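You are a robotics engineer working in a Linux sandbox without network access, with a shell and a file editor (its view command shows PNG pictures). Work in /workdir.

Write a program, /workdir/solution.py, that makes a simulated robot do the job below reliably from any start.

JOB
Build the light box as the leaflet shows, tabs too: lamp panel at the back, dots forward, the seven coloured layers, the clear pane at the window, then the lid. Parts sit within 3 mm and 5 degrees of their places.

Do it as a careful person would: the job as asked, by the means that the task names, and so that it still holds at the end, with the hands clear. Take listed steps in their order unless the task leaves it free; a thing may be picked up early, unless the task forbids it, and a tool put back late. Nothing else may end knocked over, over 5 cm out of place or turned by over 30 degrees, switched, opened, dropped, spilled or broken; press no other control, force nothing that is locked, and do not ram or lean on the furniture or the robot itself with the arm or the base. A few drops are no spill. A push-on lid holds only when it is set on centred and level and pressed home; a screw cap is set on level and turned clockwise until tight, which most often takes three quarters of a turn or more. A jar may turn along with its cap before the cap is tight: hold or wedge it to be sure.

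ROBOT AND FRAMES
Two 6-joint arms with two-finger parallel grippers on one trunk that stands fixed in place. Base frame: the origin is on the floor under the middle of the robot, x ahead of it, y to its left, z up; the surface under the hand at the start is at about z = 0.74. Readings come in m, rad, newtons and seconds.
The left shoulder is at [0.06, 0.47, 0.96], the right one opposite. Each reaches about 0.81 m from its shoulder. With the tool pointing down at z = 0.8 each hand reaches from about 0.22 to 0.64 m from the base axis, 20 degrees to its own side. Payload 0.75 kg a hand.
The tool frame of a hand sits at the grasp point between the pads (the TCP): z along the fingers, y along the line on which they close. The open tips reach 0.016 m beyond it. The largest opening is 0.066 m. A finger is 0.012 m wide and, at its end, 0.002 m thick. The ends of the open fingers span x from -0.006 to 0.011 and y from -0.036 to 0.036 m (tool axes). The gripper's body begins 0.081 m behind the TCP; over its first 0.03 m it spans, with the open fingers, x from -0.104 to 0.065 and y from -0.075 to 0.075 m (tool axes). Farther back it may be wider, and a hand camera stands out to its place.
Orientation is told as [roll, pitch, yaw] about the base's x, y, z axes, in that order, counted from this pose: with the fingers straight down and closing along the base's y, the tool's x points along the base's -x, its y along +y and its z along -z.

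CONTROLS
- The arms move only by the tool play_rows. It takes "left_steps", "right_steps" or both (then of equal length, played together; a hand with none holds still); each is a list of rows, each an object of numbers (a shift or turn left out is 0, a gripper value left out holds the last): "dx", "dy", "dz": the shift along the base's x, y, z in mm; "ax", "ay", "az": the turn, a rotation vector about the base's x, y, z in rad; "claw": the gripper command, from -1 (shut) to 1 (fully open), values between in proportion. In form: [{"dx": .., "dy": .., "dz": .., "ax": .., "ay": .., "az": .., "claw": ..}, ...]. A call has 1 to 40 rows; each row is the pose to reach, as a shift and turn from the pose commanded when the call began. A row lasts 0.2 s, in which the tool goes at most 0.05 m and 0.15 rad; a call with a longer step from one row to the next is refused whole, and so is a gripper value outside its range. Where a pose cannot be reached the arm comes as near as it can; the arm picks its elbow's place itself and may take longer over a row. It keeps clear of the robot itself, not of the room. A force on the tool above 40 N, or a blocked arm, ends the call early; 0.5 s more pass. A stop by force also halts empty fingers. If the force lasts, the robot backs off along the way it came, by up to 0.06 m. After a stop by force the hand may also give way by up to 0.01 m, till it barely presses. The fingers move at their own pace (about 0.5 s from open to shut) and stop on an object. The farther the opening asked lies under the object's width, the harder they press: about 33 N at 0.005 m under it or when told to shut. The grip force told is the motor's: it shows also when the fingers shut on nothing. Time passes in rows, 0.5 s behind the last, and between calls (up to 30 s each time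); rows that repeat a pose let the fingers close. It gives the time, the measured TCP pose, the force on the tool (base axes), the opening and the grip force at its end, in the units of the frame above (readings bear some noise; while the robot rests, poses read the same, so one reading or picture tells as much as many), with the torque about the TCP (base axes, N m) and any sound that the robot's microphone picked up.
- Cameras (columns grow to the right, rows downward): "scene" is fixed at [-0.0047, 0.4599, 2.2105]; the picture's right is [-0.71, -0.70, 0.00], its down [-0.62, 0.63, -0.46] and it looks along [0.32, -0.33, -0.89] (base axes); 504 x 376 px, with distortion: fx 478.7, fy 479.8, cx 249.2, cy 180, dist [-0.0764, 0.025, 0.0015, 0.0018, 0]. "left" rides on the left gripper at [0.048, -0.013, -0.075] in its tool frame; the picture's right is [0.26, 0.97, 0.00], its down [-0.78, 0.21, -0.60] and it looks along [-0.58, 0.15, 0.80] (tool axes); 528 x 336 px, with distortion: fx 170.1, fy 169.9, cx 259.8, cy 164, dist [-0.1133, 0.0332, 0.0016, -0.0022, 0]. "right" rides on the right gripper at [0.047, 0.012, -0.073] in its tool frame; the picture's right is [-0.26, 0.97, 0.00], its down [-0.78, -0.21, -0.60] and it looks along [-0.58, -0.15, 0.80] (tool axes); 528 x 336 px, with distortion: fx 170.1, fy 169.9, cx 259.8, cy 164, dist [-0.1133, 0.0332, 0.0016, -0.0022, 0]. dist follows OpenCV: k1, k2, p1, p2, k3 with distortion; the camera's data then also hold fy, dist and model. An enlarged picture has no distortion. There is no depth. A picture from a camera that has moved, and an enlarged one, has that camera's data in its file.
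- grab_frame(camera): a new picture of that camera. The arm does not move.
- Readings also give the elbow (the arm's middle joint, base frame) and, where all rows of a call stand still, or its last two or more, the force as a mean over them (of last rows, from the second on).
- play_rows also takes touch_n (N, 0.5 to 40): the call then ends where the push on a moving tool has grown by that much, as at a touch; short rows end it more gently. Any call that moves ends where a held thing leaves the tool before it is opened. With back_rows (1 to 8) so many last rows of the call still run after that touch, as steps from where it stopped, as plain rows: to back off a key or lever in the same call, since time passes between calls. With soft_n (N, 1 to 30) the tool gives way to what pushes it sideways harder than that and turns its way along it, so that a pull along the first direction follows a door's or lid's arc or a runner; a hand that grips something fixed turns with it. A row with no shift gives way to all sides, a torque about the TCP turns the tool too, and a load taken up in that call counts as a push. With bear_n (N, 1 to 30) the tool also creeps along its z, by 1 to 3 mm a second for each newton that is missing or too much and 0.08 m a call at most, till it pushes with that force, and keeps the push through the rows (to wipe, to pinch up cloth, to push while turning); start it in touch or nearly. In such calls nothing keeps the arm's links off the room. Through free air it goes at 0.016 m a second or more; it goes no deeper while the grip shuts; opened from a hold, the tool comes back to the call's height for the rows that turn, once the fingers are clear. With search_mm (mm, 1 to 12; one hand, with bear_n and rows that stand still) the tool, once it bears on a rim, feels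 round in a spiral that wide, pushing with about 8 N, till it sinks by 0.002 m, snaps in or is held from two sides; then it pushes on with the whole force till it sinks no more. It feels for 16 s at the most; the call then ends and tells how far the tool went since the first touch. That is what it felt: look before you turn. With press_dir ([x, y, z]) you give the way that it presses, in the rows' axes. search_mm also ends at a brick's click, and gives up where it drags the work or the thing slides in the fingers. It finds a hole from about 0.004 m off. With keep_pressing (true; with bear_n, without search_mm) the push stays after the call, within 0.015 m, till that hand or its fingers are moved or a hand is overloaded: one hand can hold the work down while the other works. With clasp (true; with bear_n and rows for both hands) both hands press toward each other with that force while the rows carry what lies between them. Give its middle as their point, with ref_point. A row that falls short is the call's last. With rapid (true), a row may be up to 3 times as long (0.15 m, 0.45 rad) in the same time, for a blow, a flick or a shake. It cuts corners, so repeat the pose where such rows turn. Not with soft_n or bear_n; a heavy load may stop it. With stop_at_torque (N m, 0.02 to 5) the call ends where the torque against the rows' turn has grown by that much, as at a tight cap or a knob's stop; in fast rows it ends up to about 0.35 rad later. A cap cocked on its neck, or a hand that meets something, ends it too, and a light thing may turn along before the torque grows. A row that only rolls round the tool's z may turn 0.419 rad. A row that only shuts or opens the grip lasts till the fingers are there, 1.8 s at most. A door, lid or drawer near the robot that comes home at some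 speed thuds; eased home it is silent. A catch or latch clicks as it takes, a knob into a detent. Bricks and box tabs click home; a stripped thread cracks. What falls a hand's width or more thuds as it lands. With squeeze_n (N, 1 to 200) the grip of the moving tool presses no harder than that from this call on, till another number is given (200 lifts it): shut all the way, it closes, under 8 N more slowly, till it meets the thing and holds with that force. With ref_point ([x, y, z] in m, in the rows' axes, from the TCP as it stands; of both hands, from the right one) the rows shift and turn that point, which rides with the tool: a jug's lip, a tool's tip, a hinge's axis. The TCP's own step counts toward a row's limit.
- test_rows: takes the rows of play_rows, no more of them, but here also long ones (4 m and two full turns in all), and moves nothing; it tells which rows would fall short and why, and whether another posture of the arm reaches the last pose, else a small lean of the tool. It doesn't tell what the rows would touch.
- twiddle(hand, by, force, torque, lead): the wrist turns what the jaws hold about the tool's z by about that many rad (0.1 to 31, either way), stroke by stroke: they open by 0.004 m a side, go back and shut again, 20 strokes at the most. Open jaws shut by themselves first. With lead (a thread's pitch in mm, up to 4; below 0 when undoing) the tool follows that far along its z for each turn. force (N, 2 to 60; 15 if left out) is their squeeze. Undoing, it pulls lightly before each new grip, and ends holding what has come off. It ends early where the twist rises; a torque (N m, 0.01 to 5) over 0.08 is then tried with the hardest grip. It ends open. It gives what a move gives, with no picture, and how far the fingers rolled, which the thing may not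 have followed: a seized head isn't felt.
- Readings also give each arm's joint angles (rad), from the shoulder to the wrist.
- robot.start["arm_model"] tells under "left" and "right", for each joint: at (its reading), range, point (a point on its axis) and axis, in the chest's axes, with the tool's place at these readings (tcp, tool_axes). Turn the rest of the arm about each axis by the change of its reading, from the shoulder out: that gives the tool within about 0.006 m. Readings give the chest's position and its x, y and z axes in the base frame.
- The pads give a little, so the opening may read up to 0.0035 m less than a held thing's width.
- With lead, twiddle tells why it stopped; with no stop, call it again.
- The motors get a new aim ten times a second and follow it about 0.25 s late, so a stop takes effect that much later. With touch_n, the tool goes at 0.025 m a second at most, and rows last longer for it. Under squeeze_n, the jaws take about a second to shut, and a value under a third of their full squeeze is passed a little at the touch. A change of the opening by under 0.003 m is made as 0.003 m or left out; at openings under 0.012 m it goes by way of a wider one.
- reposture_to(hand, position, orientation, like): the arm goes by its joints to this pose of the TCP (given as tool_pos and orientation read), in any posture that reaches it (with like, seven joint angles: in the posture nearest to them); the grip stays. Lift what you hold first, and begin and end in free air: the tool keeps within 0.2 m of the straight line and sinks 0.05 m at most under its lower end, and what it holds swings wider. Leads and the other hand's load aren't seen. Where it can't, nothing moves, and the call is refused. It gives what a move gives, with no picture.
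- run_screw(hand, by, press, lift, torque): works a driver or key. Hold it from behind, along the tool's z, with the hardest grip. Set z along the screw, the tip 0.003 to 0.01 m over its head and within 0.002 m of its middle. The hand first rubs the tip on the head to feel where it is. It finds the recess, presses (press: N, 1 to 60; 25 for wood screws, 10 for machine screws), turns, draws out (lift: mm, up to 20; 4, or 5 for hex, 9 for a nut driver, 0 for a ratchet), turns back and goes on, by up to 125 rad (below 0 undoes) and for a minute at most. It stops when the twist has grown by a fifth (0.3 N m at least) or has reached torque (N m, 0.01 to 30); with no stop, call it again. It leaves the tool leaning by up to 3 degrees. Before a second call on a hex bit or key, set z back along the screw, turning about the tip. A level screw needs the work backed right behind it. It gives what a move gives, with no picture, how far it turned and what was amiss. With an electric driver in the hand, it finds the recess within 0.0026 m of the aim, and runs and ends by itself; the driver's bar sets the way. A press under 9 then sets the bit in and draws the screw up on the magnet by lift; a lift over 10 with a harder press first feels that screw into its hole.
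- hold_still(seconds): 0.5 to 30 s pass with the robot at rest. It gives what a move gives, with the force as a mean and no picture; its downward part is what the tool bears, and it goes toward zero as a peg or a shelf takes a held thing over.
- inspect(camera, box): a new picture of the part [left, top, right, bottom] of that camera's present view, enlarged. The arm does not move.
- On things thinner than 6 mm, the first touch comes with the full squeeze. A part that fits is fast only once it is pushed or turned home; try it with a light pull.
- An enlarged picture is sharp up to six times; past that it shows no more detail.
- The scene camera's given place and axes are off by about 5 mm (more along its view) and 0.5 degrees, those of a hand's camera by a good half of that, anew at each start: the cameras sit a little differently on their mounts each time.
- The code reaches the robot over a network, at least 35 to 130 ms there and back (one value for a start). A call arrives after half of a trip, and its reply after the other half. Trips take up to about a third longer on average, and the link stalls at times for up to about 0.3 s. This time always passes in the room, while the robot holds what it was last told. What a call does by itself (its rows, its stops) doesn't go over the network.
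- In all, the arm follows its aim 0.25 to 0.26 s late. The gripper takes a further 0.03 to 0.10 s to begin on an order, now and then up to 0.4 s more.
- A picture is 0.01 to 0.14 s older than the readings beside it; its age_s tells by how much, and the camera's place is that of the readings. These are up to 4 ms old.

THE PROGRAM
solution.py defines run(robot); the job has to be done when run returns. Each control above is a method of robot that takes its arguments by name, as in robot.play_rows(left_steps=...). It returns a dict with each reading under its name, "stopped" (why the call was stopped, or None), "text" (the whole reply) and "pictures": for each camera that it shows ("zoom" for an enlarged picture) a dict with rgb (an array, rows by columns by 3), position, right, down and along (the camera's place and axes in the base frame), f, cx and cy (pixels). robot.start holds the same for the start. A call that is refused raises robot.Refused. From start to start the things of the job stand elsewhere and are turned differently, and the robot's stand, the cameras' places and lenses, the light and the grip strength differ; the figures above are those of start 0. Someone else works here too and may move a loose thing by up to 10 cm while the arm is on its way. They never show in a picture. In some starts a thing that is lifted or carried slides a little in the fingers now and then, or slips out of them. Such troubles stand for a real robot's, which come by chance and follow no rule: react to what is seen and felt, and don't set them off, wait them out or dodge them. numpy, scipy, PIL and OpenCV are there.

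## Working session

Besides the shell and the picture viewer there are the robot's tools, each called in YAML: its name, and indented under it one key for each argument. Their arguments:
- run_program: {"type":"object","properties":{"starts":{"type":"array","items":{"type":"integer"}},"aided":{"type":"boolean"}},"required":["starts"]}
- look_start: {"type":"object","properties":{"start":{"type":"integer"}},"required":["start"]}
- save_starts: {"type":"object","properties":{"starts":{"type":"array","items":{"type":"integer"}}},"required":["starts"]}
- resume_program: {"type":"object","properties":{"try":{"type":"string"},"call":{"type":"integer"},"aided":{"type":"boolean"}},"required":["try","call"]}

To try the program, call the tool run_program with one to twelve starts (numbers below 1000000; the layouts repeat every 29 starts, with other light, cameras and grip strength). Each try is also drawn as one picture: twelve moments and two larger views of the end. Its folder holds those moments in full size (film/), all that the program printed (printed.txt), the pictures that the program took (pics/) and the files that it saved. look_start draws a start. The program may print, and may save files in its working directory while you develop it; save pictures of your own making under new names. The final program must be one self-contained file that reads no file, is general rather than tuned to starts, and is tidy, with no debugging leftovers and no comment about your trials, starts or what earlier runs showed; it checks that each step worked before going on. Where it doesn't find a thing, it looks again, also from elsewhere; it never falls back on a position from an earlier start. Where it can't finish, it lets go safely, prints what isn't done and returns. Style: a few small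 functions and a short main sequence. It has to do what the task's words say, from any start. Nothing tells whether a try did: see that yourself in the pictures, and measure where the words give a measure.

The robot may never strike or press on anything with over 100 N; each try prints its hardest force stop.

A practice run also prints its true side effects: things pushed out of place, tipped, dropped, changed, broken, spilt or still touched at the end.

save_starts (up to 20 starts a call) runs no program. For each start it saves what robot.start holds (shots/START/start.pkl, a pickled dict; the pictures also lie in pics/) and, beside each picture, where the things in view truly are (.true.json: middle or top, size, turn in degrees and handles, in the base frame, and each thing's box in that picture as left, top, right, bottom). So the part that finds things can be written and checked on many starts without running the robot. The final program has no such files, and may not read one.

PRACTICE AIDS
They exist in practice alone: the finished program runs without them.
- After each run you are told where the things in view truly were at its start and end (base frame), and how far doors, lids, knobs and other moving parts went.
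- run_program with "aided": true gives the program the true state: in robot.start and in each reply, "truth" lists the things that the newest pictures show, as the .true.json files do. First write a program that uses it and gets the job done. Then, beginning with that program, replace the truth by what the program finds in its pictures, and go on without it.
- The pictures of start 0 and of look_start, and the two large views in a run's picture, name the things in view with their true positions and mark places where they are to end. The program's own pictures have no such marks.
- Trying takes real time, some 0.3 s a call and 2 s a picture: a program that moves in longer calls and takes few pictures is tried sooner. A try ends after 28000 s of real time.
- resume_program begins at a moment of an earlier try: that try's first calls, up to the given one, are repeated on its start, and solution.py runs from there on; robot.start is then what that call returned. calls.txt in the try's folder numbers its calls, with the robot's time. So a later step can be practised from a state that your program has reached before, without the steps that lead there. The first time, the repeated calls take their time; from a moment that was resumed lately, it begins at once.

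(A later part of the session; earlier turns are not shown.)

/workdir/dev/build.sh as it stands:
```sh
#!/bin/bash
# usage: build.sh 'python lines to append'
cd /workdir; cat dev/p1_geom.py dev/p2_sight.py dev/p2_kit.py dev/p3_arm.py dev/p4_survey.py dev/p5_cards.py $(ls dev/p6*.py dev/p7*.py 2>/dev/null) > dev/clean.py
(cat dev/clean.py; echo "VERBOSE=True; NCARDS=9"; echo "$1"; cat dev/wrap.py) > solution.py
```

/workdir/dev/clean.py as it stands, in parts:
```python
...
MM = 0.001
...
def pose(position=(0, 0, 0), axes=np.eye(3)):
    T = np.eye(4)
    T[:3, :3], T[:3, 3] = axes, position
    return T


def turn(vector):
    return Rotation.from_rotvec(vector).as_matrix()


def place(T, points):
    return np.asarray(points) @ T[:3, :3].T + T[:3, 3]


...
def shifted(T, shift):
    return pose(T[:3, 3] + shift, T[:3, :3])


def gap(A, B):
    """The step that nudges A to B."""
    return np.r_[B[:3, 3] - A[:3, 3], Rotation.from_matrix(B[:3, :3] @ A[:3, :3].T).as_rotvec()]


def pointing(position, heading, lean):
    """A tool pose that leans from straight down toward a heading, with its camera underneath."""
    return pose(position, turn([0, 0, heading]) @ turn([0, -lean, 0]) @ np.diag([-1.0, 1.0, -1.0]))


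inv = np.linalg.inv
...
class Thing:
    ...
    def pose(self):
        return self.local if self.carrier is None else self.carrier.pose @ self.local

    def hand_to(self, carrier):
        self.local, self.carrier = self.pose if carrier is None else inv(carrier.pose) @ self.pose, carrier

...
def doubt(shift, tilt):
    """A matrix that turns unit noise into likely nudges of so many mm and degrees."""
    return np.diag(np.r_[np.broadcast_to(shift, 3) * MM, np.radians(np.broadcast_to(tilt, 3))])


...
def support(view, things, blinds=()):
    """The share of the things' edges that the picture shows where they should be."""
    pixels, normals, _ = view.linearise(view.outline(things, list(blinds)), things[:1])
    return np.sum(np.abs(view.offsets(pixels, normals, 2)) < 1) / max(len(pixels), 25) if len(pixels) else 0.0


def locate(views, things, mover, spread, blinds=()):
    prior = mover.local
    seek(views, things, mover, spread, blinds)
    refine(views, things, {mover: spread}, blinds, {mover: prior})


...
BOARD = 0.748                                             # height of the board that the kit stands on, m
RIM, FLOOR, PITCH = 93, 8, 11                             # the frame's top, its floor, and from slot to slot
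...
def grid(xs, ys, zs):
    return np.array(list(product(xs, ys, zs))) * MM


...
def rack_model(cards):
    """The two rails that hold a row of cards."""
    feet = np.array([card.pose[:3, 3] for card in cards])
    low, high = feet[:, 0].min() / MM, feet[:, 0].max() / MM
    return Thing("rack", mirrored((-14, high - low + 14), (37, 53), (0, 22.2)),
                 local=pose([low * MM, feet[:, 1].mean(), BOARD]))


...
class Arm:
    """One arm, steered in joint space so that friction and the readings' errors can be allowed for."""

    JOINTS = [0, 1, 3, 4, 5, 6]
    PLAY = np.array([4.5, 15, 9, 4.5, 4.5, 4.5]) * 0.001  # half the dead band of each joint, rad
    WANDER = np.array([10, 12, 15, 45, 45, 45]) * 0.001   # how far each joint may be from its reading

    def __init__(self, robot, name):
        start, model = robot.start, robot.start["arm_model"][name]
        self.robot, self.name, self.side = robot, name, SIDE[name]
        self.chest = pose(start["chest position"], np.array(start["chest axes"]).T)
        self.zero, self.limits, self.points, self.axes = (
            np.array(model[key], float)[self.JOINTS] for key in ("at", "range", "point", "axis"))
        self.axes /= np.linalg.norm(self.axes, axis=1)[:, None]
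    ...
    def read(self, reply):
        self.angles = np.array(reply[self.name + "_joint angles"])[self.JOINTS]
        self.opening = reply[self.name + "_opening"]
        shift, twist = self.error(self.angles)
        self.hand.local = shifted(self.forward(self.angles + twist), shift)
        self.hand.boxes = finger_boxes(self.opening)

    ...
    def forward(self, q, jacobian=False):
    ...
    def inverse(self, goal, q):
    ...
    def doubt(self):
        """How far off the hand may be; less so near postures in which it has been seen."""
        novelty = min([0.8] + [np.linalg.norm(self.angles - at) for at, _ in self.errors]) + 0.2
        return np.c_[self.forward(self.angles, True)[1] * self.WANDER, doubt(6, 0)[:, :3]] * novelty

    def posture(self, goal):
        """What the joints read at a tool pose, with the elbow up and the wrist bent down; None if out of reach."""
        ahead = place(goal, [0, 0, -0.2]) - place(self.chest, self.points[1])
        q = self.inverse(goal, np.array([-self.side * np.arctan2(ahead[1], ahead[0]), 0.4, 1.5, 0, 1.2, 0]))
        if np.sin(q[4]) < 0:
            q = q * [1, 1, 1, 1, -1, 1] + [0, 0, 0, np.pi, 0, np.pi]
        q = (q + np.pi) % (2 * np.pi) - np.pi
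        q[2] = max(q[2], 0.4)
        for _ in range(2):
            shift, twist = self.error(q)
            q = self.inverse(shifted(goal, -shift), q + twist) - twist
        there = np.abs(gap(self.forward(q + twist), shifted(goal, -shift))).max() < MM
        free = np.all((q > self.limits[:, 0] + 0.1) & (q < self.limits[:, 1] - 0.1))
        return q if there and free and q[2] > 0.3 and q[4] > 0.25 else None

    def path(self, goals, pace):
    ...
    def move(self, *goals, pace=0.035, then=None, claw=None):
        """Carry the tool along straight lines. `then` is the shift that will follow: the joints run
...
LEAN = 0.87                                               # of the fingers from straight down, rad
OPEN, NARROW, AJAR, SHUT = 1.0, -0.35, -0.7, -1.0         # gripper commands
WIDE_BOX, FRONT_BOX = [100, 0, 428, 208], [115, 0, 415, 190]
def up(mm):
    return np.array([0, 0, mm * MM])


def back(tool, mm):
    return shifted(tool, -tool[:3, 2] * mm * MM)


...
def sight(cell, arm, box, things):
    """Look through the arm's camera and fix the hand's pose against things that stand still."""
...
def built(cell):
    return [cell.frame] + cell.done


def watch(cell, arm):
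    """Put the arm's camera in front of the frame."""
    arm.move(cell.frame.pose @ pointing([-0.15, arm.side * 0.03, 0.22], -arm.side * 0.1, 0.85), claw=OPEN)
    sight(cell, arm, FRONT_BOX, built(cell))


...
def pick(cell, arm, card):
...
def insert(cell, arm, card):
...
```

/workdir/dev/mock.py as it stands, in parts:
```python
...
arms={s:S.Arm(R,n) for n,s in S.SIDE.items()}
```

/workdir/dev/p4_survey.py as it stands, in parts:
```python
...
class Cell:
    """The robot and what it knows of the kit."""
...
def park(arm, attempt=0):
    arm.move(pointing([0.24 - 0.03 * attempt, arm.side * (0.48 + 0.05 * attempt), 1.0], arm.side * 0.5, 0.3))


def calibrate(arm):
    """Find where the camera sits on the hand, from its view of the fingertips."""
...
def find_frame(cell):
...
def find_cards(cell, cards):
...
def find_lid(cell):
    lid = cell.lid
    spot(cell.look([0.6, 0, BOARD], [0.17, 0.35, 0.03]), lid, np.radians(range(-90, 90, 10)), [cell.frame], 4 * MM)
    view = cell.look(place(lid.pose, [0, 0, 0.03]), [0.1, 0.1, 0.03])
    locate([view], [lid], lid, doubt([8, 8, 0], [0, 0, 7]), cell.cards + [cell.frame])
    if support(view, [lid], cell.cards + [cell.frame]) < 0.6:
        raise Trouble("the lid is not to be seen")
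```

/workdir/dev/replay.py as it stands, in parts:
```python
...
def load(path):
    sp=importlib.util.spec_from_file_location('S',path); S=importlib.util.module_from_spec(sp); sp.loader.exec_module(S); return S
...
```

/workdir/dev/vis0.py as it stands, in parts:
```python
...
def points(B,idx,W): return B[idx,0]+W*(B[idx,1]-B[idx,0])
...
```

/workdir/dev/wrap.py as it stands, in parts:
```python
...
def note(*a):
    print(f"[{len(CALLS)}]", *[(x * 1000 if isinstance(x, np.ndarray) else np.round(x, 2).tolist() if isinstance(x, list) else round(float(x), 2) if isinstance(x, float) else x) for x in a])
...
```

View /tmp/a.png

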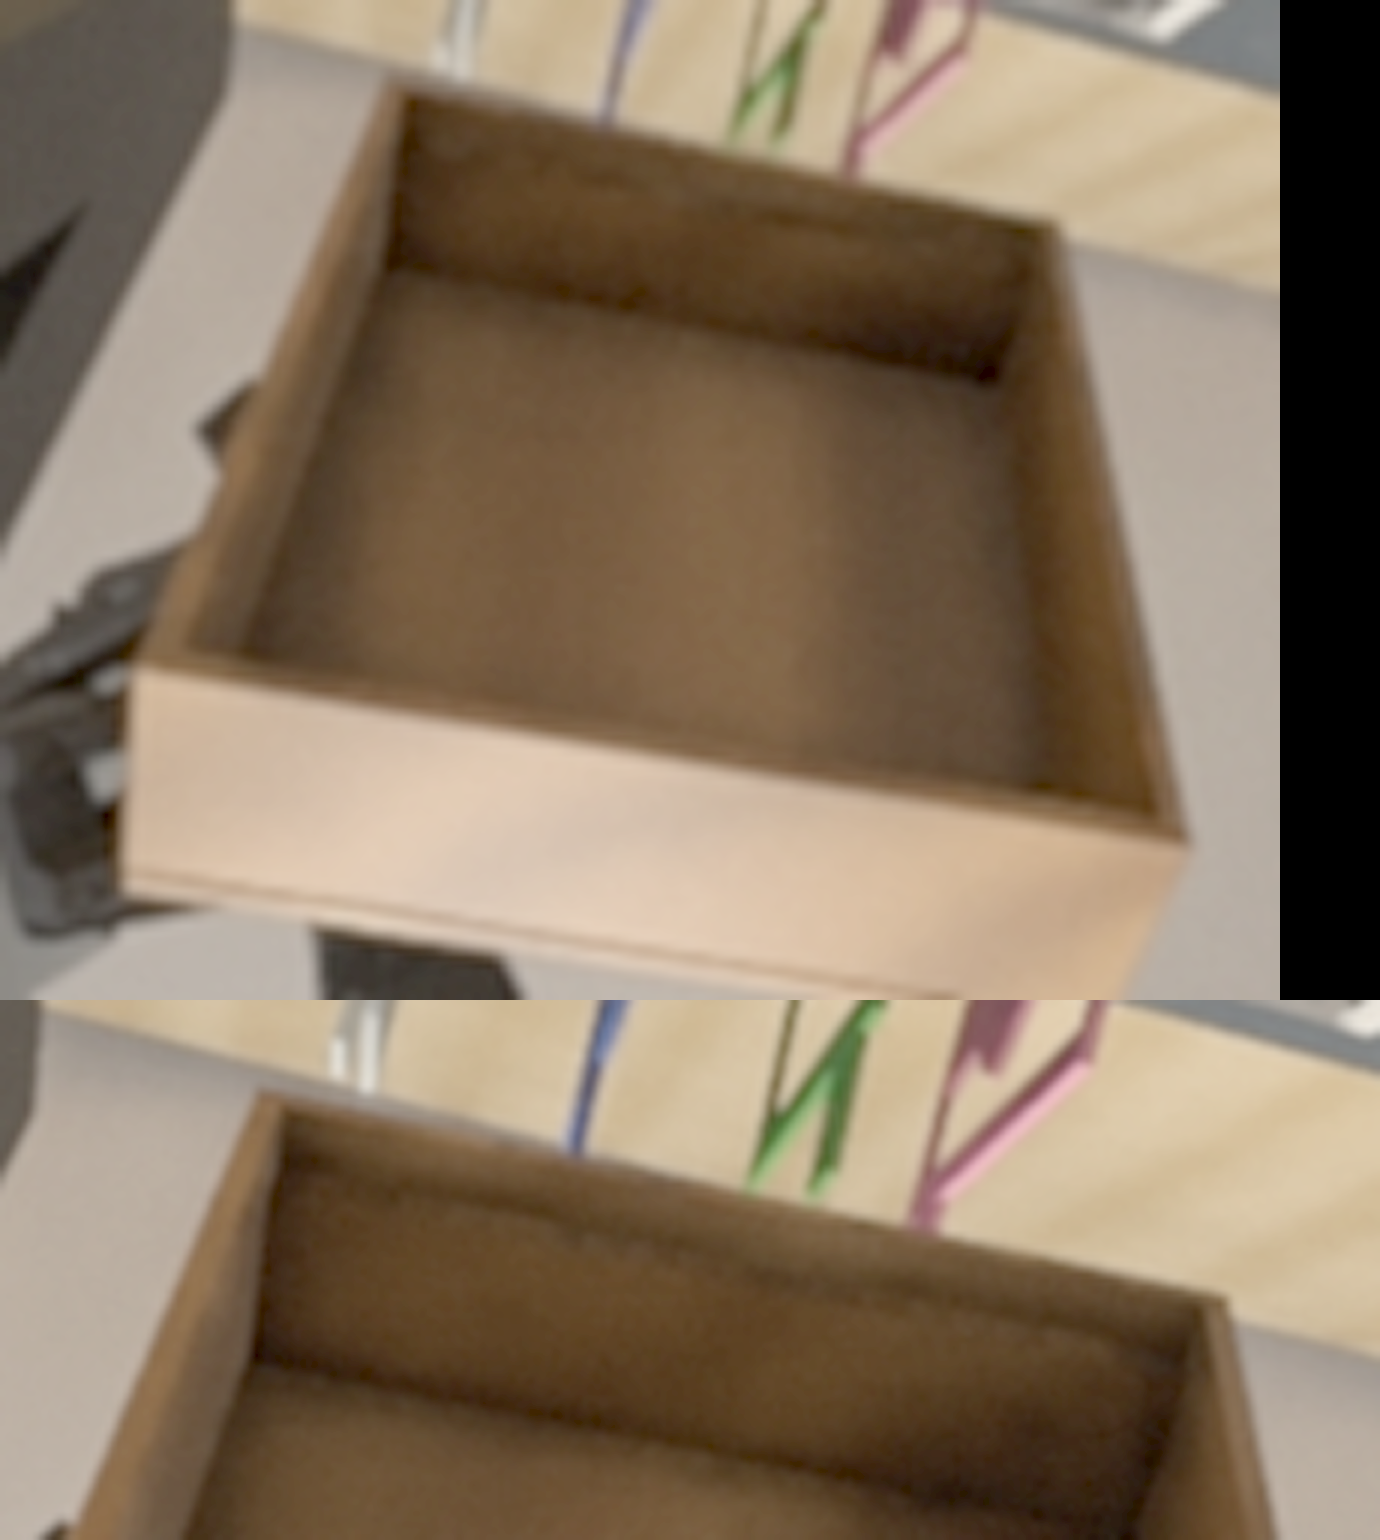

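View /workdir/runs/014_start1/film.png

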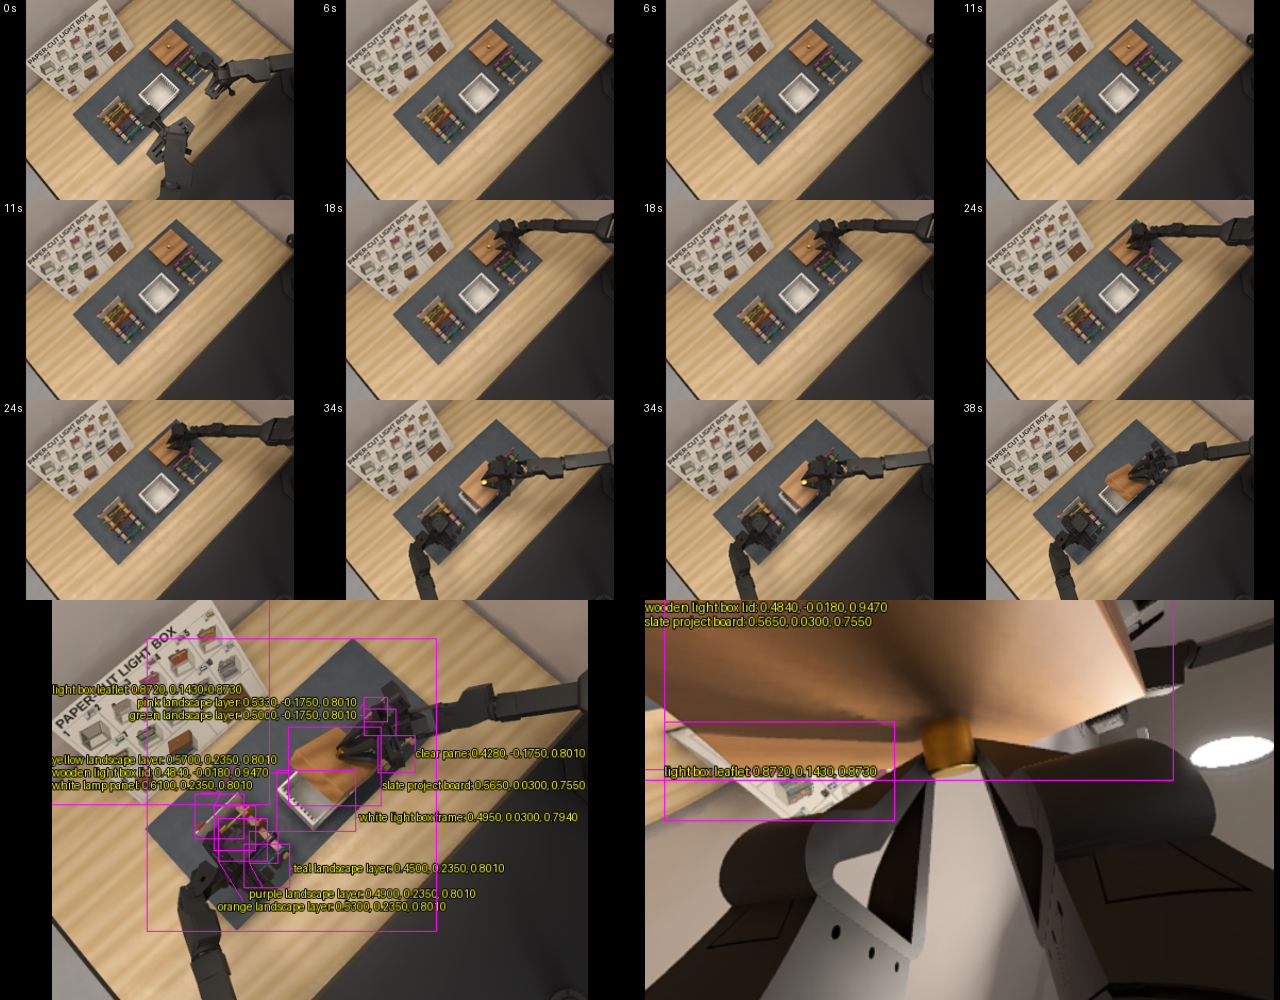

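```bash
cd /workdir/dev && cat > p6_lid.py <<'E'


# ---------------------------------------------------------------- lid

def knob_grip(heading):
    """The tool's pose, in the lid's frame, with the fingertips on the knob."""
    return pose(axes=turn([0, 0, heading])) @ pointing([-2 * MM, 0, 57 * MM], 0, LEAN)


def plan_carry(cell, start, goals):
    """The stretch, arm, grip and goal with which the lid is carried with the most reach to spare."""
    grips, plans = np.array([knob_grip(heading) for heading in np.radians(range(0, 360, 4))]), []
    for arm, goal in product(cell.arms.values(), goals):
        wrists = np.array([start, goal])[:, None] @ grips @ [0, 0, -0.2, 1]
        stretch = np.linalg.norm(wrists[..., :3] - place(arm.chest, arm.points[1]), axis=2).max(0)
        plans.append((stretch.min(), arm, grips[stretch.argmin()], goal))
    return min(plans, key=lambda plan: plan[0])


def pick_lid(cell, arm, grip):
    lid = cell.lid
    above = shifted(back(lid.pose @ grip, 40), up(50))
    arm.move(shifted(above, up(70)), above, claw=0.4)
    sight(cell, arm, WIDE_BOX, [lid])
    arm.move(back(lid.pose @ grip, 25), pace=0.015)
    sight(cell, arm, WIDE_BOX, [lid])
    arm.move(lid.pose @ grip, pace=0.008)
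    sight(cell, arm, WIDE_BOX, [lid])
    note("knob", gap(lid.pose @ grip, arm.hand.pose))
    arm.grip(SHUT)
    note("opening", arm.opening * 1000)
    lid.hand_to(arm.hand)
    arm.move(shifted(back(arm.hand.pose, 10), up(40)), pace=0.012)


def track_lid(cell, watcher, spread):
    lid, blinds = cell.lid, built(cell) + [arm.hand for arm in cell.arms.values()]
    view = sight(cell, watcher, FRONT_BOX, built(cell))
    locate([view], [lid], lid, spread, blinds)
    return support(view, [lid], blinds)


def set_lid(cell, arm, seat):
    lid, other = cell.lid, cell.arms[-arm.side]

    def lower(height, spread, **how):
        arm.move(shifted(seat, up(height)) @ inv(lid.local), **how)
        s = track_lid(cell, other, spread)
        miss = gap(lid.pose, shifted(seat, up(height)))
        note("lid", height, gap(seat, lid.pose), s)
        return miss

    arm.move(shifted(back(arm.hand.pose, 30), up(90)))
    other.move(cell.frame.pose @ pointing([-0.09, other.side * 0.14, 0.22], -other.side * 1.0, 0.85))
    lower(60, doubt(8, 3))
    lower(30, doubt(2, 1), pace=0.01)
    for _ in range(5):
        miss = lower(14, doubt(1.5, 0.7), then=up(-10), pace=0.008)
        if np.abs(miss[:2]).max() + 0.07 * abs(miss[5]) < 1.3 * MM and np.abs(miss[3:5]).max() < 0.02:
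            break
    lower(-3, doubt([1.5, 1.5, 4], [2, 2, 0.7]), pace=0.003)
    arm.grip(0.2)
    lid.hand_to(None)
    arm.move(shifted(back(arm.hand.pose, 30), up(20)), pace=0.01)
    s = track_lid(cell, other, doubt(2, 2))
    note("lid end", gap(seat, lid.pose), s)
E
cat > p7_main.py <<'E'


def run(robot):
    cell = Cell(robot)
    for arm in cell.arms.values():
        calibrate(arm)
    find_frame(cell)
    find_cards(cell, cell.cards)
    find_lid(cell)
    watcher = None
    for card in cell.cards[:NCARDS]:
        arm, other = cell.arms[card.side], cell.arms[-card.side]
        pick(cell, arm, card)
        if watcher is not other:
            watch(cell, other)
            watcher = other
        insert(cell, arm, card)
    for arm in cell.arms.values():
        park(arm)
    find_lid(cell)
    stretch, arm, grip, seat = plan_carry(cell, cell.lid.pose, [cell.frame.pose @ pose(up(RIM - 8), turn([0, 0, a])) for a in (0, np.pi)])
    note("stretch", stretch)
    pick_lid(cell, arm, grip)
    set_lid(cell, arm, seat)
    for arm in cell.arms.values():
        park(arm)
E
./build.sh 'VERBOSE=False; NCARDS=0'
```

```text
(no output)
```

run_program:
  starts: [1,0,5]
  aided: true

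```text
start 1: the program ran to its end; ended at 40 s after 30 calls; force stops 0; side effects: scene lid is still touched; scene lid does not stay where it was left; picture: runs/015_start1/film.png
truly, at the start (base frame, m): clear pane middle [0.432, -0.175, 0.801], turned -90.0 degrees; purple landscape layer middle [0.492, 0.235, 0.801], turned -90.0 degrees; blue landscape layer middle [0.465, -0.175, 0.801], turned -90.0 degrees; teal landscape layer middle [0.452, 0.235, 0.801], turned -90.0 degrees; green landscape layer middle [0.502, -0.175, 0.801], turned -90.0 degrees; yellow landscape layer middle [0.572, 0.235, 0.801], turned -90.0 degrees; orange landscape layer middle [0.532, 0.235, 0.801], turned -90.0 degrees; pink landscape layer middle [0.537, -0.175, 0.801], turned -90.0 degrees; white lamp panel middle [0.612, 0.235, 0.801], turned -90.0 degrees; wooden light box lid middle [0.635, -0.175, 0.776], turned -90.0 degrees; white light box frame middle [0.495, 0.03, 0.794], turned -90.0 degrees; slate project board middle [0.565, 0.03, 0.755], turned -90.0 degrees
truly, at the end (base frame, m): clear pane middle [0.43, -0.175, 0.801], turned -90.0 degrees; purple landscape layer middle [0.492, 0.235, 0.801], turned -90.0 degrees; blue landscape layer middle [0.465, -0.175, 0.801], turned -90.0 degrees; teal landscape layer middle [0.45, 0.235, 0.801], turned -90.0 degrees; green landscape layer middle [0.5, -0.175, 0.801], turned -90.0 degrees; yellow landscape layer middle [0.57, 0.235, 0.801], turned -90.0 degrees; orange landscape layer middle [0.53, 0.235, 0.801], turned -90.0 degrees; pink landscape layer middle [0.533, -0.175, 0.801], turned -90.0 degrees; white lamp panel middle [0.61, 0.235, 0.801], turned -90.0 degrees; wooden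 light box lid middle [0.496, 0.031, 0.876], turned -90.0 degrees; white light box frame middle [0.495, 0.03, 0.794], turned -90.0 degrees; slate project board middle [0.565, 0.03, 0.755], turned -90.0 degrees; light box leaflet middle [0.872, 0.143, 0.873], turned -91.0 degrees
[14] stretch 0.51
[20] knob [-1.8  1.3 -0.7 -6.3  1.7 -1.4]
[21] opening 20.5
[26] lid 60 [ -9.1   8.3  63.3  28.9 -14.2  38.9] 0.88
[28] lid 30 [  4.5  -3.9  29.3   2.5  -6.  -10.9] 0.9
[30] lid 14 [ 0.9  0.2 14.2 -0.3  0.9 -0.7] 0.65
Traceback (most recent call last):
  File "solution.py", line 861, in run
    _run(Logged(robot))
    ~~~~^^^^^^^^^^^^^^^
  File "solution.py", line 822, in run
    set_lid(cell, arm, seat)
    ~~~~~~~^^^^^^^^^^^^^^^^^
  File "solution.py", line 793, in set_lid
    lower(-3, doubt([1.5, 1.5, 4], [2, 2, 0.7]), pace=0.003)
    ~~~~~^^^^^^^^^^^^^^^^^^^^^^^^^^^^^^^^^^^^^^^^^^^^^^^^^^^
  File "solution.py", line 779, in lower
    arm.move(shifted(seat, up(height)) @ inv(lid.local), **how)
    ~~~~~~~~^^^^^^^^^^^^^^^^^^^^^^^^^^^^^^^^^^^^^^^^^^^^^^^^^^^
  File "solution.py", line 449, in move
    path = self.path(goals, pace)
  File "solution.py", line 436, in path
    raise Trouble(f"the {self.name} arm cannot reach {goal[:3, 3].round(3)}")
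<run_path>.Trouble: the right arm cannot reach [0.5 0.  0.9]
cpu 8 t 40.1 calls 30 pics 16

start 0: the program ran to its end; ended at 14 s after 14 calls; force stops 0; side effects: none; picture: runs/015_start0/film.png
truly, at the start (base frame, m): clear pane middle [0.432, -0.175, 0.801], turned -90.0 degrees; purple landscape layer middle [0.492, 0.235, 0.801], turned -90.0 degrees; blue landscape layer middle [0.465, -0.175, 0.801], turned -90.0 degrees; teal landscape layer middle [0.452, 0.235, 0.801], turned -90.0 degrees; green landscape layer middle [0.502, -0.175, 0.801], turned -90.0 degrees; yellow landscape layer middle [0.572, 0.235, 0.801], turned -90.0 degrees; orange landscape layer middle [0.532, 0.235, 0.801], turned -90.0 degrees; pink landscape layer middle [0.537, -0.175, 0.801], turned -90.0 degrees; white lamp panel middle [0.612, 0.235, 0.801], turned -90.0 degrees; wooden light box lid middle [0.66, -0.15, 0.776], turned 75.0 degrees; white light box frame middle [0.495, 0.03, 0.794], turned -90.0 degrees; slate project board middle [0.565, 0.03, 0.755], turned -90.0 degrees; teal box right lid wing middle [0.5, 1.006, 0.741], turned to 0.0 degrees (shut 90.0, open 0.0); teal box lid flap middle [0.6, 0.914, 0.741], turned to 0.0 degrees (shut 90.0, open 0.0)
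truly, at the end (base frame, m): clear pane middle [0.432, -0.175, 0.801], turned -90.0 degrees; purple landscape layer middle [0.492, 0.235, 0.801], turned -90.0 degrees; blue landscape layer middle [0.465, -0.175, 0.801], turned -90.0 degrees; teal landscape layer middle [0.452, 0.235, 0.801], turned -90.0 degrees; green landscape layer middle [0.502, -0.175, 0.801], turned -90.0 degrees; yellow landscape layer middle [0.572, 0.235, 0.801], turned -90.0 degrees; orange landscape layer middle [0.532, 0.235, 0.801], turned -90.0 degrees; pink landscape layer middle [0.537, -0.175, 0.801], turned -90.0 degrees; white lamp panel middle [0.612, 0.235, 0.801], turned -90.0 degrees; wooden light box lid middle [0.66, -0.15, 0.776], turned 75.0 degrees
truly, parts that move: teal box right lid wing turns from 90 (shut) to 0 (open) degrees: 0 at the start, 0 to 0 on the way, 0 at the end; teal box lid flap turns from 90 (shut) to 0 (open) degrees: 0 at the start, 0 to 0 on the way, 0 at the end
[14] stretch 0.53
Traceback (most recent call last):
  File "solution.py", line 861, in run
    _run(Logged(robot))
    ~~~~^^^^^^^^^^^^^^^
  File "solution.py", line 821, in run
    pick_lid(cell, arm, grip)
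    ~~~~~~~~^^^^^^^^^^^^^^^^^
  File "solution.py", line 755, in pick_lid
    arm.move(shifted(above, up(70)), above, claw=0.4)
    ~~~~~~~~^^^^^^^^^^^^^^^^^^^^^^^^^^^^^^^^^^^^^^^^^
  File "solution.py", line 449, in move
    path = self.path(goals, pace)
  File "solution.py", line 436, in path
    raise Trouble(f"the {self.name} arm cannot reach {goal[:3, 3].round(3)}")
<run_path>.Trouble: the right arm cannot reach [ 0.6 -0.2  0.9]
cpu 6 t 13.3 calls 14 pics 10

start 5: the program ran to its end; ended at 19 s after 16 calls; force stops 0; side effects: none; picture: runs/015_start5/film.png
truly, at the start (base frame, m): clear pane middle [0.432, -0.175, 0.801], turned -90.0 degrees; purple landscape layer middle [0.492, 0.235, 0.801], turned -90.0 degrees; blue landscape layer middle [0.465, -0.175, 0.801], turned -90.0 degrees; teal landscape layer middle [0.452, 0.235, 0.801], turned -90.0 degrees; green landscape layer middle [0.502, -0.175, 0.801], turned -90.0 degrees; yellow landscape layer middle [0.572, 0.235, 0.801], turned -90.0 degrees; orange landscape layer middle [0.532, 0.235, 0.801], turned -90.0 degrees; pink landscape layer middle [0.537, -0.175, 0.801], turned -90.0 degrees; white lamp panel middle [0.612, 0.235, 0.801], turned -90.0 degrees; wooden light box lid middle [0.665, -0.102, 0.776], turned 34.0 degrees; white light box frame middle [0.495, 0.03, 0.794], turned -90.0 degrees; slate project board middle [0.565, 0.03, 0.755], turned -90.0 degrees
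truly, at the end (base frame, m): clear pane middle [0.432, -0.175, 0.801], turned -90.0 degrees; purple landscape layer middle [0.492, 0.235, 0.801], turned -90.0 degrees; blue landscape layer middle [0.465, -0.175, 0.801], turned -90.0 degrees; teal landscape layer middle [0.452, 0.235, 0.801], turned -90.0 degrees; green landscape layer middle [0.502, -0.175, 0.801], turned -90.0 degrees; yellow landscape layer middle [0.572, 0.235, 0.801], turned -90.0 degrees; orange landscape layer middle [0.532, 0.235, 0.801], turned -90.0 degrees; pink landscape layer middle [0.537, -0.175, 0.801], turned -90.0 degrees; white lamp panel middle [0.612, 0.235, 0.801], turned -90.0 degrees; wooden light box lid middle [0.665, -0.102, 0.776], turned 34.0 degrees; slate project board middle [0.565, 0.03, 0.755], turned -90.0 degrees; white light box frame middle [0.495, 0.03, 0.794], turned -90.0 degrees; light box leaflet middle [0.883, 0.077, 0.873], turned -89.0 degrees
[14] stretch 0.56
Traceback (most recent call last):
  File "solution.py", line 861, in run
    _run(Logged(robot))
    ~~~~^^^^^^^^^^^^^^^
  File "solution.py", line 821, in run
    pick_lid(cell, arm, grip)
    ~~~~~~~~^^^^^^^^^^^^^^^^^
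  File "solution.py", line 757, in pick_lid
    arm.move(back(lid.pose @ grip, 25), pace=0.015)
    ~~~~~~~~^^^^^^^^^^^^^^^^^^^^^^^^^^^^^^^^^^^^^^^
  File "solution.py", line 449, in move
    path = self.path(goals, pace)
  File "solution.py", line 436, in path
    raise Trouble(f"the {self.name} arm cannot reach {goal[:3, 3].round(3)}")
<run_path>.Trouble: the right arm cannot reach [ 0.7 -0.1  0.8]
cpu 6 t 19.2 calls 16 pics 11
```

```bash
cd /workdir/dev && cat mock.py && cat > /tmp/t4.py <<'E'
import sys; sys.path.insert(0,'/workdir/dev')
from mock import *
import clean
np.set_printoptions(precision=2,suppress=True,linewidth=170)
a=arms[-1] if isinstance(arms,dict) else arms[1]
print(a.name,a.limits)
def q_of(goal):
    ahead = place(goal, [0, 0, -0.2]) - place(a.chest, a.points[1])
    q = a.inverse(goal, np.array([-a.side * np.arctan2(ahead[1], ahead[0]), 0.4, 1.5, 0, 1.2, 0]))
    if np.sin(q[4]) < 0: q = q * [1, 1, 1, 1, -1, 1] + [0, 0, 0, np.pi, 0, np.pi]
    q = (q + np.pi) % (2 * np.pi) - np.pi
    return q, np.abs(gap(a.forward(q),goal)).max()
for name,p in (('lid0',[.66,-.15,.805]),('lid3',[.668,-.072,.805]),('lid19',[.70,-.173,.805]),('seat',[.495,.03,.89])):
  for lean in (0.4,0.55,0.7,0.87):
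    out=[]
    for h in (-20,0,15,30,45,60,75,90,110):
        q,e=q_of(pointing(p,np.radians(h),lean))
        out.append(f"{q[2]:.2f}/{q[4]:.2f}/{q[3]:+.1f}" if e<1e-3 else '      -       ')
    print(name,lean,' '.join(out))
E
python3 /tmp/t4.py
```

```text
import pickle,json,numpy as np,sys
sys.path.insert(0,'/workdir')
import solution as S
st=pickle.load(open('/workdir/shots/0/start.pkl','rb'))
class R: start=st
arms={s:S.Arm(R,n) for n,s in S.SIDE.items()}
right [[-3.05  3.05]
 [-1.82  1.22]
 [ 0.03  3.11]
 [-3.05  3.05]
 [-1.83  2.2 ]
 [-3.05  3.05]]Traceback (most recent call last):
  File "/tmp/t4.py", line 17, in <module>
    q,e=q_of(pointing(p,np.radians(h),lean))
             ^^^^^^^^
NameError: name 'pointing' is not defined
```

```bash
cd /workdir/dev && sed -i 's/^import clean/from clean import */' /tmp/t4.py && python3 /tmp/t4.py
```

```text
right [[-3.05  3.05]
 [-1.82  1.22]
 [ 0.03  3.11]
 [-3.05  3.05]
 [-1.83  2.2 ]
 [-3.05  3.05]]
lid0 0.4       -              -        0.29/1.18/-0.1 0.39/1.12/+0.0 0.18/1.25/+0.1       -              -              -              -       
lid0 0.55       -        0.65/0.92/-0.4 0.79/0.77/-0.2 0.83/0.73/+0.0 0.77/0.80/+0.3 0.59/0.98/+0.4       -              -              -       
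lid0 0.7 0.43/1.12/-0.6 0.89/0.70/-0.6 1.02/0.50/-0.4 1.05/0.44/+0.1 1.00/0.54/+0.5 0.84/0.76/+0.6 0.49/1.08/+0.6       -              -       
lid0 0.87 0.66/0.98/-0.9 1.06/0.56/-1.0 1.19/0.28/-0.9 1.22/0.14/+0.2 1.16/0.35/+1.0 1.01/0.63/+1.0 0.70/0.95/+0.9       -              -       
lid3 0.4       -              -              -              -              -              -              -              -              -       
lid3 0.55       -              -              -              -              -              -              -              -              -       
lid3 0.7       -              -        0.23/0.91/-0.3 0.51/0.71/-0.1 0.44/0.77/+0.2       -              -              -              -       
lid3 0.87       -        0.28/0.89/-0.7 0.73/0.52/-0.6 0.84/0.34/-0.2 0.80/0.42/+0.5 0.58/0.69/+0.7       -              -              -       
lid19 0.4       -              -              -              -              -              -              -              -              -       
lid19 0.55       -              -        0.39/0.96/-0.1 0.43/0.93/+0.1       -              -              -              -              -       
lid19 0.7       -        0.64/0.78/-0.5 0.79/0.59/-0.2 0.81/0.56/+0.1 0.71/0.70/+0.4 0.32/1.02/+0.5       -              -              -       
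lid19 0.87       -        0.87/0.56/-0.8 1.01/0.30/-0.6 1.03/0.25/+0.4 0.93/0.47/+0.8 0.69/0.77/+0.9       -              -              -       
seat 0.4       -              -              -        0.46/1.26/-0.1 0.55/1.18/-0.0 0.53/1.21/+0.1 0.32/1.35/+0.2       -              -       
seat 0.55       -              -        0.69/1.09/-0.4 0.85/0.92/-0.3 0.91/0.84/-0.1 0.89/0.86/+0.2 0.79/0.99/+0.3 0.55/1.20/+0.4       -       
seat 0.7       -        0.62/1.17/-0.6 0.92/0.88/-0.6 1.07/0.67/-0.4 1.13/0.56/-0.1 1.11/0.59/+0.3 1.01/0.76/+0.5 0.81/1.00/+0.6       -       
seat 0.87       -        0.81/1.05/-0.9 1.09/0.73/-0.9 1.25/0.46/-0.8 1.31/0.26/-0.3 1.29/0.33/+0.6 1.19/0.58/+0.9 0.98/0.87/+0.9 0.22/1.41/+0.8
```

```bash
cd /workdir/dev && cat > /tmp/t5.py <<'E'
import sys; sys.path.insert(0,'/workdir/dev')
from mock import *
np.set_printoptions(precision=4,suppress=True)
for a in arms.values(): print(a.points,a.axes,a.flange,a.zero,sep='\n'); print(np.linalg.norm(np.diff(a.points,axis=0),axis=1), np.linalg.norm(a.points[4]-a.points[2]), S.place(S.inv(a.flange),a.points[4]))
E
python3 /tmp/t5.py
```

```text
[[ 0.06    0.47   -0.048 ]
 [ 0.06    0.47    0.    ]
 [ 0.1112  0.5171  0.2978]
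 [ 0.2578  0.6517  0.2782]
 [ 0.3311  0.719   0.2684]
 [ 0.3287  0.717   0.1637]]
[[ 0.      0.     -1.    ]
 [-0.6765  0.7364  0.    ]
 [-0.6765  0.7364  0.    ]
 [-0.7329 -0.6732  0.098 ]
 [-0.6764  0.7365  0.0012]
 [ 0.0226  0.0191  0.9996]]
[[-0.9998 -0.0031 -0.0218  0.3267]
 [-0.0027  0.9998 -0.0191  0.7152]
 [ 0.0219 -0.019  -0.9996  0.0688]
 [ 0.      0.      0.      1.    ]]
[-0.743   0.0335  1.6356 -0.0012  1.5022 -0.7407]
[0.048  0.3058 0.2    0.1    0.1047] 0.2999732988117442 [-0.     -0.     -0.1997]
[[ 0.06   -0.47   -0.0481]
 [ 0.06   -0.47    0.    ]
 [ 0.1413 -0.368   0.2766]
 [ 0.2644 -0.2137  0.2444]
 [ 0.3259 -0.1365  0.2283]
 [ 0.325  -0.1377  0.1236]]
[[ 0.      0.      1.    ]
 [-0.7819  0.6235  0.    ]
 [-0.7819  0.6235  0.    ]
 [ 0.6153  0.7716 -0.1611]
 [-0.7819  0.6234 -0.0003]
 [-0.0091 -0.0118 -0.9999]]
[[-1.     -0.0043 -0.0083  0.3242]
 [-0.0042  0.9999 -0.0118 -0.1389]
 [ 0.0084 -0.0118 -0.9999  0.0286]
 [ 0.      0.      0.      1.    ]]
[ 0.8976  0.2447  1.4877 -0.0002  1.424   0.8926]
[0.0481 0.3058 0.2    0.1    0.1047] 0.3000038333088429 [-0.      0.     -0.1997]
```

```bash
cd /workdir/dev && python3 - <<'E'
s=open('p3_arm.py').read()
s=s.replace('''        return q if there and free and q[2] > 0.3 and q[4] > 0.25 else None
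''','''        return q if there and free and q[2] > 0.3 and q[4] > 0.12 else None

    def ease(self, goals):
        """About how far the elbow and the wrist both stay from straight at these tool poses, rad."""
        x, y, z = np.moveaxis(goals[..., :3, :] @ [0, 0, -0.2, 1] - place(self.chest, self.points[1]), -1, 0)
        half = np.arccos(np.minimum(np.sqrt(x ** 2 + y ** 2 + z ** 2) / self.LENGTH, 1))
        forearm = np.stack([x, y, np.hypot(x, y) * np.tan(np.arctan2(z, np.hypot(x, y)) - half)], -1)
        wrist = np.arccos((forearm * goals[..., :3, 2]).sum(-1) / np.linalg.norm(forearm, axis=-1))
        return np.minimum(2 * half - 0.15, wrist)
''')
s=s.replace('''    JOINTS = [0, 1, 3, 4, 5, 6]
''','''    JOINTS = [0, 1, 3, 4, 5, 6]
    LENGTH = 0.606                                        # from the shoulder to the wrist, stretched out
''')
open('p3_arm.py','w').write(s)
s=open('p6_lid.py').read()
a=s.index('def knob_grip'); b=s.index('def pick_lid')
s=s[:a]+'''KNOB_GRIPS = np.array([pose(axes=turn([0, 0, heading])) @ pointing([-3 * MM, 0, 58 * MM], 0, lean)
                       for heading in np.radians(range(0, 360, 5)) for lean in (0.6, 0.69, 0.78, 0.87)])


def plan_carry(cell, start, goals):
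    """The ease, arm, grip and goal with which the lid is carried most easily to one of the goals."""
    plans = []
    for arm, goal in product(cell.arms.values(), goals):
        tools = np.array([start, goal])[:, None] @ KNOB_GRIPS
        ease = arm.ease(np.array([tools, pose(up(50)) @ tools @ pose(up(-30))])).min((0, 1))
        plans.append((ease.max(), arm, KNOB_GRIPS[ease.argmax()], goal))
    return max(plans, key=lambda plan: plan[0])


def plan_stop(cell, seats):
    """A free place on the board by way of which the lid is carried most easily."""
    taken = np.concatenate([place(thing.pose, thing.points) for thing in [cell.frame, *cell.racks.values()]])
    places = place(cell.frame.pose, grid([150, 170], range(-240, 241, 30), [0]))
    stops = [pose(at, turn([0, 0, heading])) for at in places for heading in np.radians(range(0, 360, 15))
             if np.linalg.norm(taken[:, :2] - at[:2], axis=1).min() > 0.11]
    return max(stops, key=lambda stop: min(plan_carry(cell, stop, goals)[0] for goals in ([cell.lid.pose], seats)))


'''+s[b:]
open('p6_lid.py','w').write(s)
E
./build.sh 'VERBOSE=False; NCARDS=0'; cat > /tmp/t6.py <<'E'
import sys,time,json,glob; sys.path.insert(0,'/workdir/dev')
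from mock import *
from clean import *
np.set_printoptions(precision=2,suppress=True,linewidth=170)
cell=Cell(R)
for s in range(20):
    T={t['name']:t for t in json.load(open(glob.glob(f'/workdir/shots/{s}/pics/*scene*.true.json')[0]))} if 1 else 0
    fy=T['white light box frame']['centre'][1]; L=T['wooden light box lid']
    cell.frame.local=pose([.495,fy,BOARD]); cell.lid.local=pose([*L['centre'][:2],BOARD],turn([0,0,np.radians(L['yaw']+90)]))
    for c,x,sd in zip(cell.cards,(.61,.535,.53,.57,.5,.45,.465,.49,.43),(1,-1,1,1,-1,1,-1,1,-1)): c.local=pose([x,fy+sd*.205,BOARD]); c.side=sd
    cell.racks={sd:rack_model([c for c in cell.cards if c.side==sd]) for sd in (1,-1)}
    seats=[cell.frame.pose @ pose(up(RIM - 8), turn([0, 0, a])) for a in (0, np.pi)]
    e,arm,grip,seat=plan_carry(cell,cell.lid.pose,seats)
    q=[arm.posture(x@grip) for x in (cell.lid.pose,seat)]
    out=f"{s} {e:.2f} {arm.name} lean {np.arccos(-grip[2,2]):.2f} {[None if k is None else k[2:] for k in q]}"
    if e<0.4:
        t=time.time(); stop=plan_stop(cell,seats); out+=f" stop {stop[:2,3]} {plan_carry(cell,stop,seats)[0]:.2f} {plan_carry(cell,cell.lid.pose,[stop])[0]:.2f} {time.time()-t:.1f}s"
    print(out.replace('array',''))
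E
python3 /tmp/t6.py
```

```text
Traceback (most recent call last):
  File "/tmp/t6.py", line 7, in <module>
    T={t['name']:t for t in json.load(open(glob.glob(f'/workdir/shots/{s}/pics/*scene*.true.json')[0]))} if 1 else 0
       ~^^^^^^^^
TypeError: string indices must be integers, not 'str'
```

```bash
cd /workdir/dev && sed -i "s/\[0\]))} if 1 else 0/[0]))['things']}/" /tmp/t6.py && python3 /tmp/t6.py
```

```text
0 0.65 right lean 0.87 [([ 1.01, -1.  ,  0.65,  1.41]), ([ 1.03, -0.9 ,  0.83,  1.34])]
1 0.66 right lean 0.60 [([ 1.09,  0.51,  0.69, -0.91]), ([ 1.01,  0.11,  0.74, -0.18])]
2 0.72 right lean 0.87 [([ 1.07, -1.04,  0.73,  1.54]), ([ 1.38, -1.03,  0.89,  1.66])]
3 0.02 right lean 0.87 [None, ([ 0.68, -0.87,  1.17,  1.41])] stop [ 0.67 -0.21] 0.69 0.45 0.6s
4 0.41 right lean 0.87 [([ 0.82, -0.67,  0.47,  0.87]), ([ 0.78,  0.88,  1.09, -1.41])]
5 0.52 right lean 0.78 [([ 0.86, -0.53,  0.54,  0.74]), ([ 1.16,  0.61,  0.58, -0.87])]
6 0.63 right lean 0.60 [([ 0.97, -0.49,  0.75,  0.89]), ([ 1.  ,  0.19,  0.76, -0.33])]
7 0.58 right lean 0.87 [([ 0.98, -0.95,  0.58,  1.3 ]), ([ 1.  ,  0.9 ,  0.87, -1.36])]
8 0.64 right lean 0.60 [([ 0.99,  0.33,  0.65, -0.55]), ([ 1.01,  0.11,  0.74, -0.18])]
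9 0.66 right lean 0.60 [([ 1.12,  0.55,  0.7 , -1.  ]), ([ 1.02,  0.02,  0.73, -0.03])]
10 0.61 right lean 0.69 [([ 0.97, -0.52,  0.61,  0.8 ]), ([ 1.12,  0.27,  0.6 , -0.41])]
11 0.68 right lean 0.87 [([ 1.02,  1.01,  0.67, -1.45]), ([ 1.11, -0.9 ,  0.73,  1.3 ])]
12 0.60 right lean 0.87 [([ 0.95, -0.95,  0.63,  1.33]), ([ 0.94, -0.89,  0.94,  1.38])]
13 0.58 right lean 0.69 [([ 0.92,  0.51,  0.63, -0.79]), ([ 1.13, -0.22,  0.59,  0.34])]
14 0.66 right lean 0.60 [([ 1.09,  0.51,  0.69, -0.91]), ([ 1.01,  0.11,  0.74, -0.18])]
15 0.66 right lean 0.60 [([ 1.09,  0.51,  0.69, -0.91]), ([ 1.01,  0.11,  0.74, -0.18])]
16 0.62 right lean 0.69 [([ 0.96,  0.58,  0.66, -0.92]), ([ 1.04, -0.48,  0.74,  0.78])]
17 0.53 right lean 0.87 [([ 0.87,  0.85,  0.56, -1.14]), ([ 1.15,  0.9 ,  0.67, -1.27])]
18 0.64 right lean 0.69 [([ 0.98, -0.63,  0.68,  1.02]), ([ 1.43,  0.71,  0.69, -1.17])]
19 0.52 right lean 0.78 [([ 0.88, -0.53,  0.52,  0.74]), ([ 0.95, -0.74,  0.89,  1.2 ])]
```

```bash
cd /workdir/dev && python3 - <<'E'
s=open('p6_lid.py').read()
s=s.replace("pointing([-0.09, other.side * 0.14, 0.22], -other.side * 1.0, 0.85)","pointing([-0.08, other.side * 0.165, 0.21], -other.side * 1.1, 0.85)")
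s=s.replace("arm.move(shifted(above, up(70)), above, claw=0.4)","arm.move(shifted(back(above, 20), up(70)), above, claw=0.4)")
s+='''

def shift_lid(cell, stop):
    """Put the lid down elsewhere on the board, for a better grip."""
    lid = cell.lid
    _, arm, grip, _ = plan_carry(cell, lid.pose, [stop])
    pick_lid(cell, arm, grip)
    for height, pace in ((60, 0.02), (-4, 0.008)):
        arm.move(shifted(stop, up(height)) @ inv(lid.local), pace=pace)
    arm.grip(0.4)
    lid.hand_to(None)
    arm.move(shifted(back(arm.hand.pose, 40), up(50)), pace=0.015)
    park(arm)
'''
open('p6_lid.py','w').write(s)
s=open('p7_main.py').read()
a=s.index("    stretch, arm"); b=s.index("    pick_lid")
s=s[:a]+'''    seats = [cell.frame.pose @ pose(up(RIM - 8), turn([0, 0, a])) for a in (0, np.pi)]
    if plan_carry(cell, cell.lid.pose, seats)[0] < 0.45:
        shift_lid(cell, plan_stop(cell, seats))
        find_lid(cell)
    ease, arm, grip, seat = plan_carry(cell, cell.lid.pose, seats)
    note("ease", ease)
'''+s[b:]
open('p7_main.py','w').write(s)
E
./build.sh 'VERBOSE=False; NCARDS=0'
```

```text
(no output)
```

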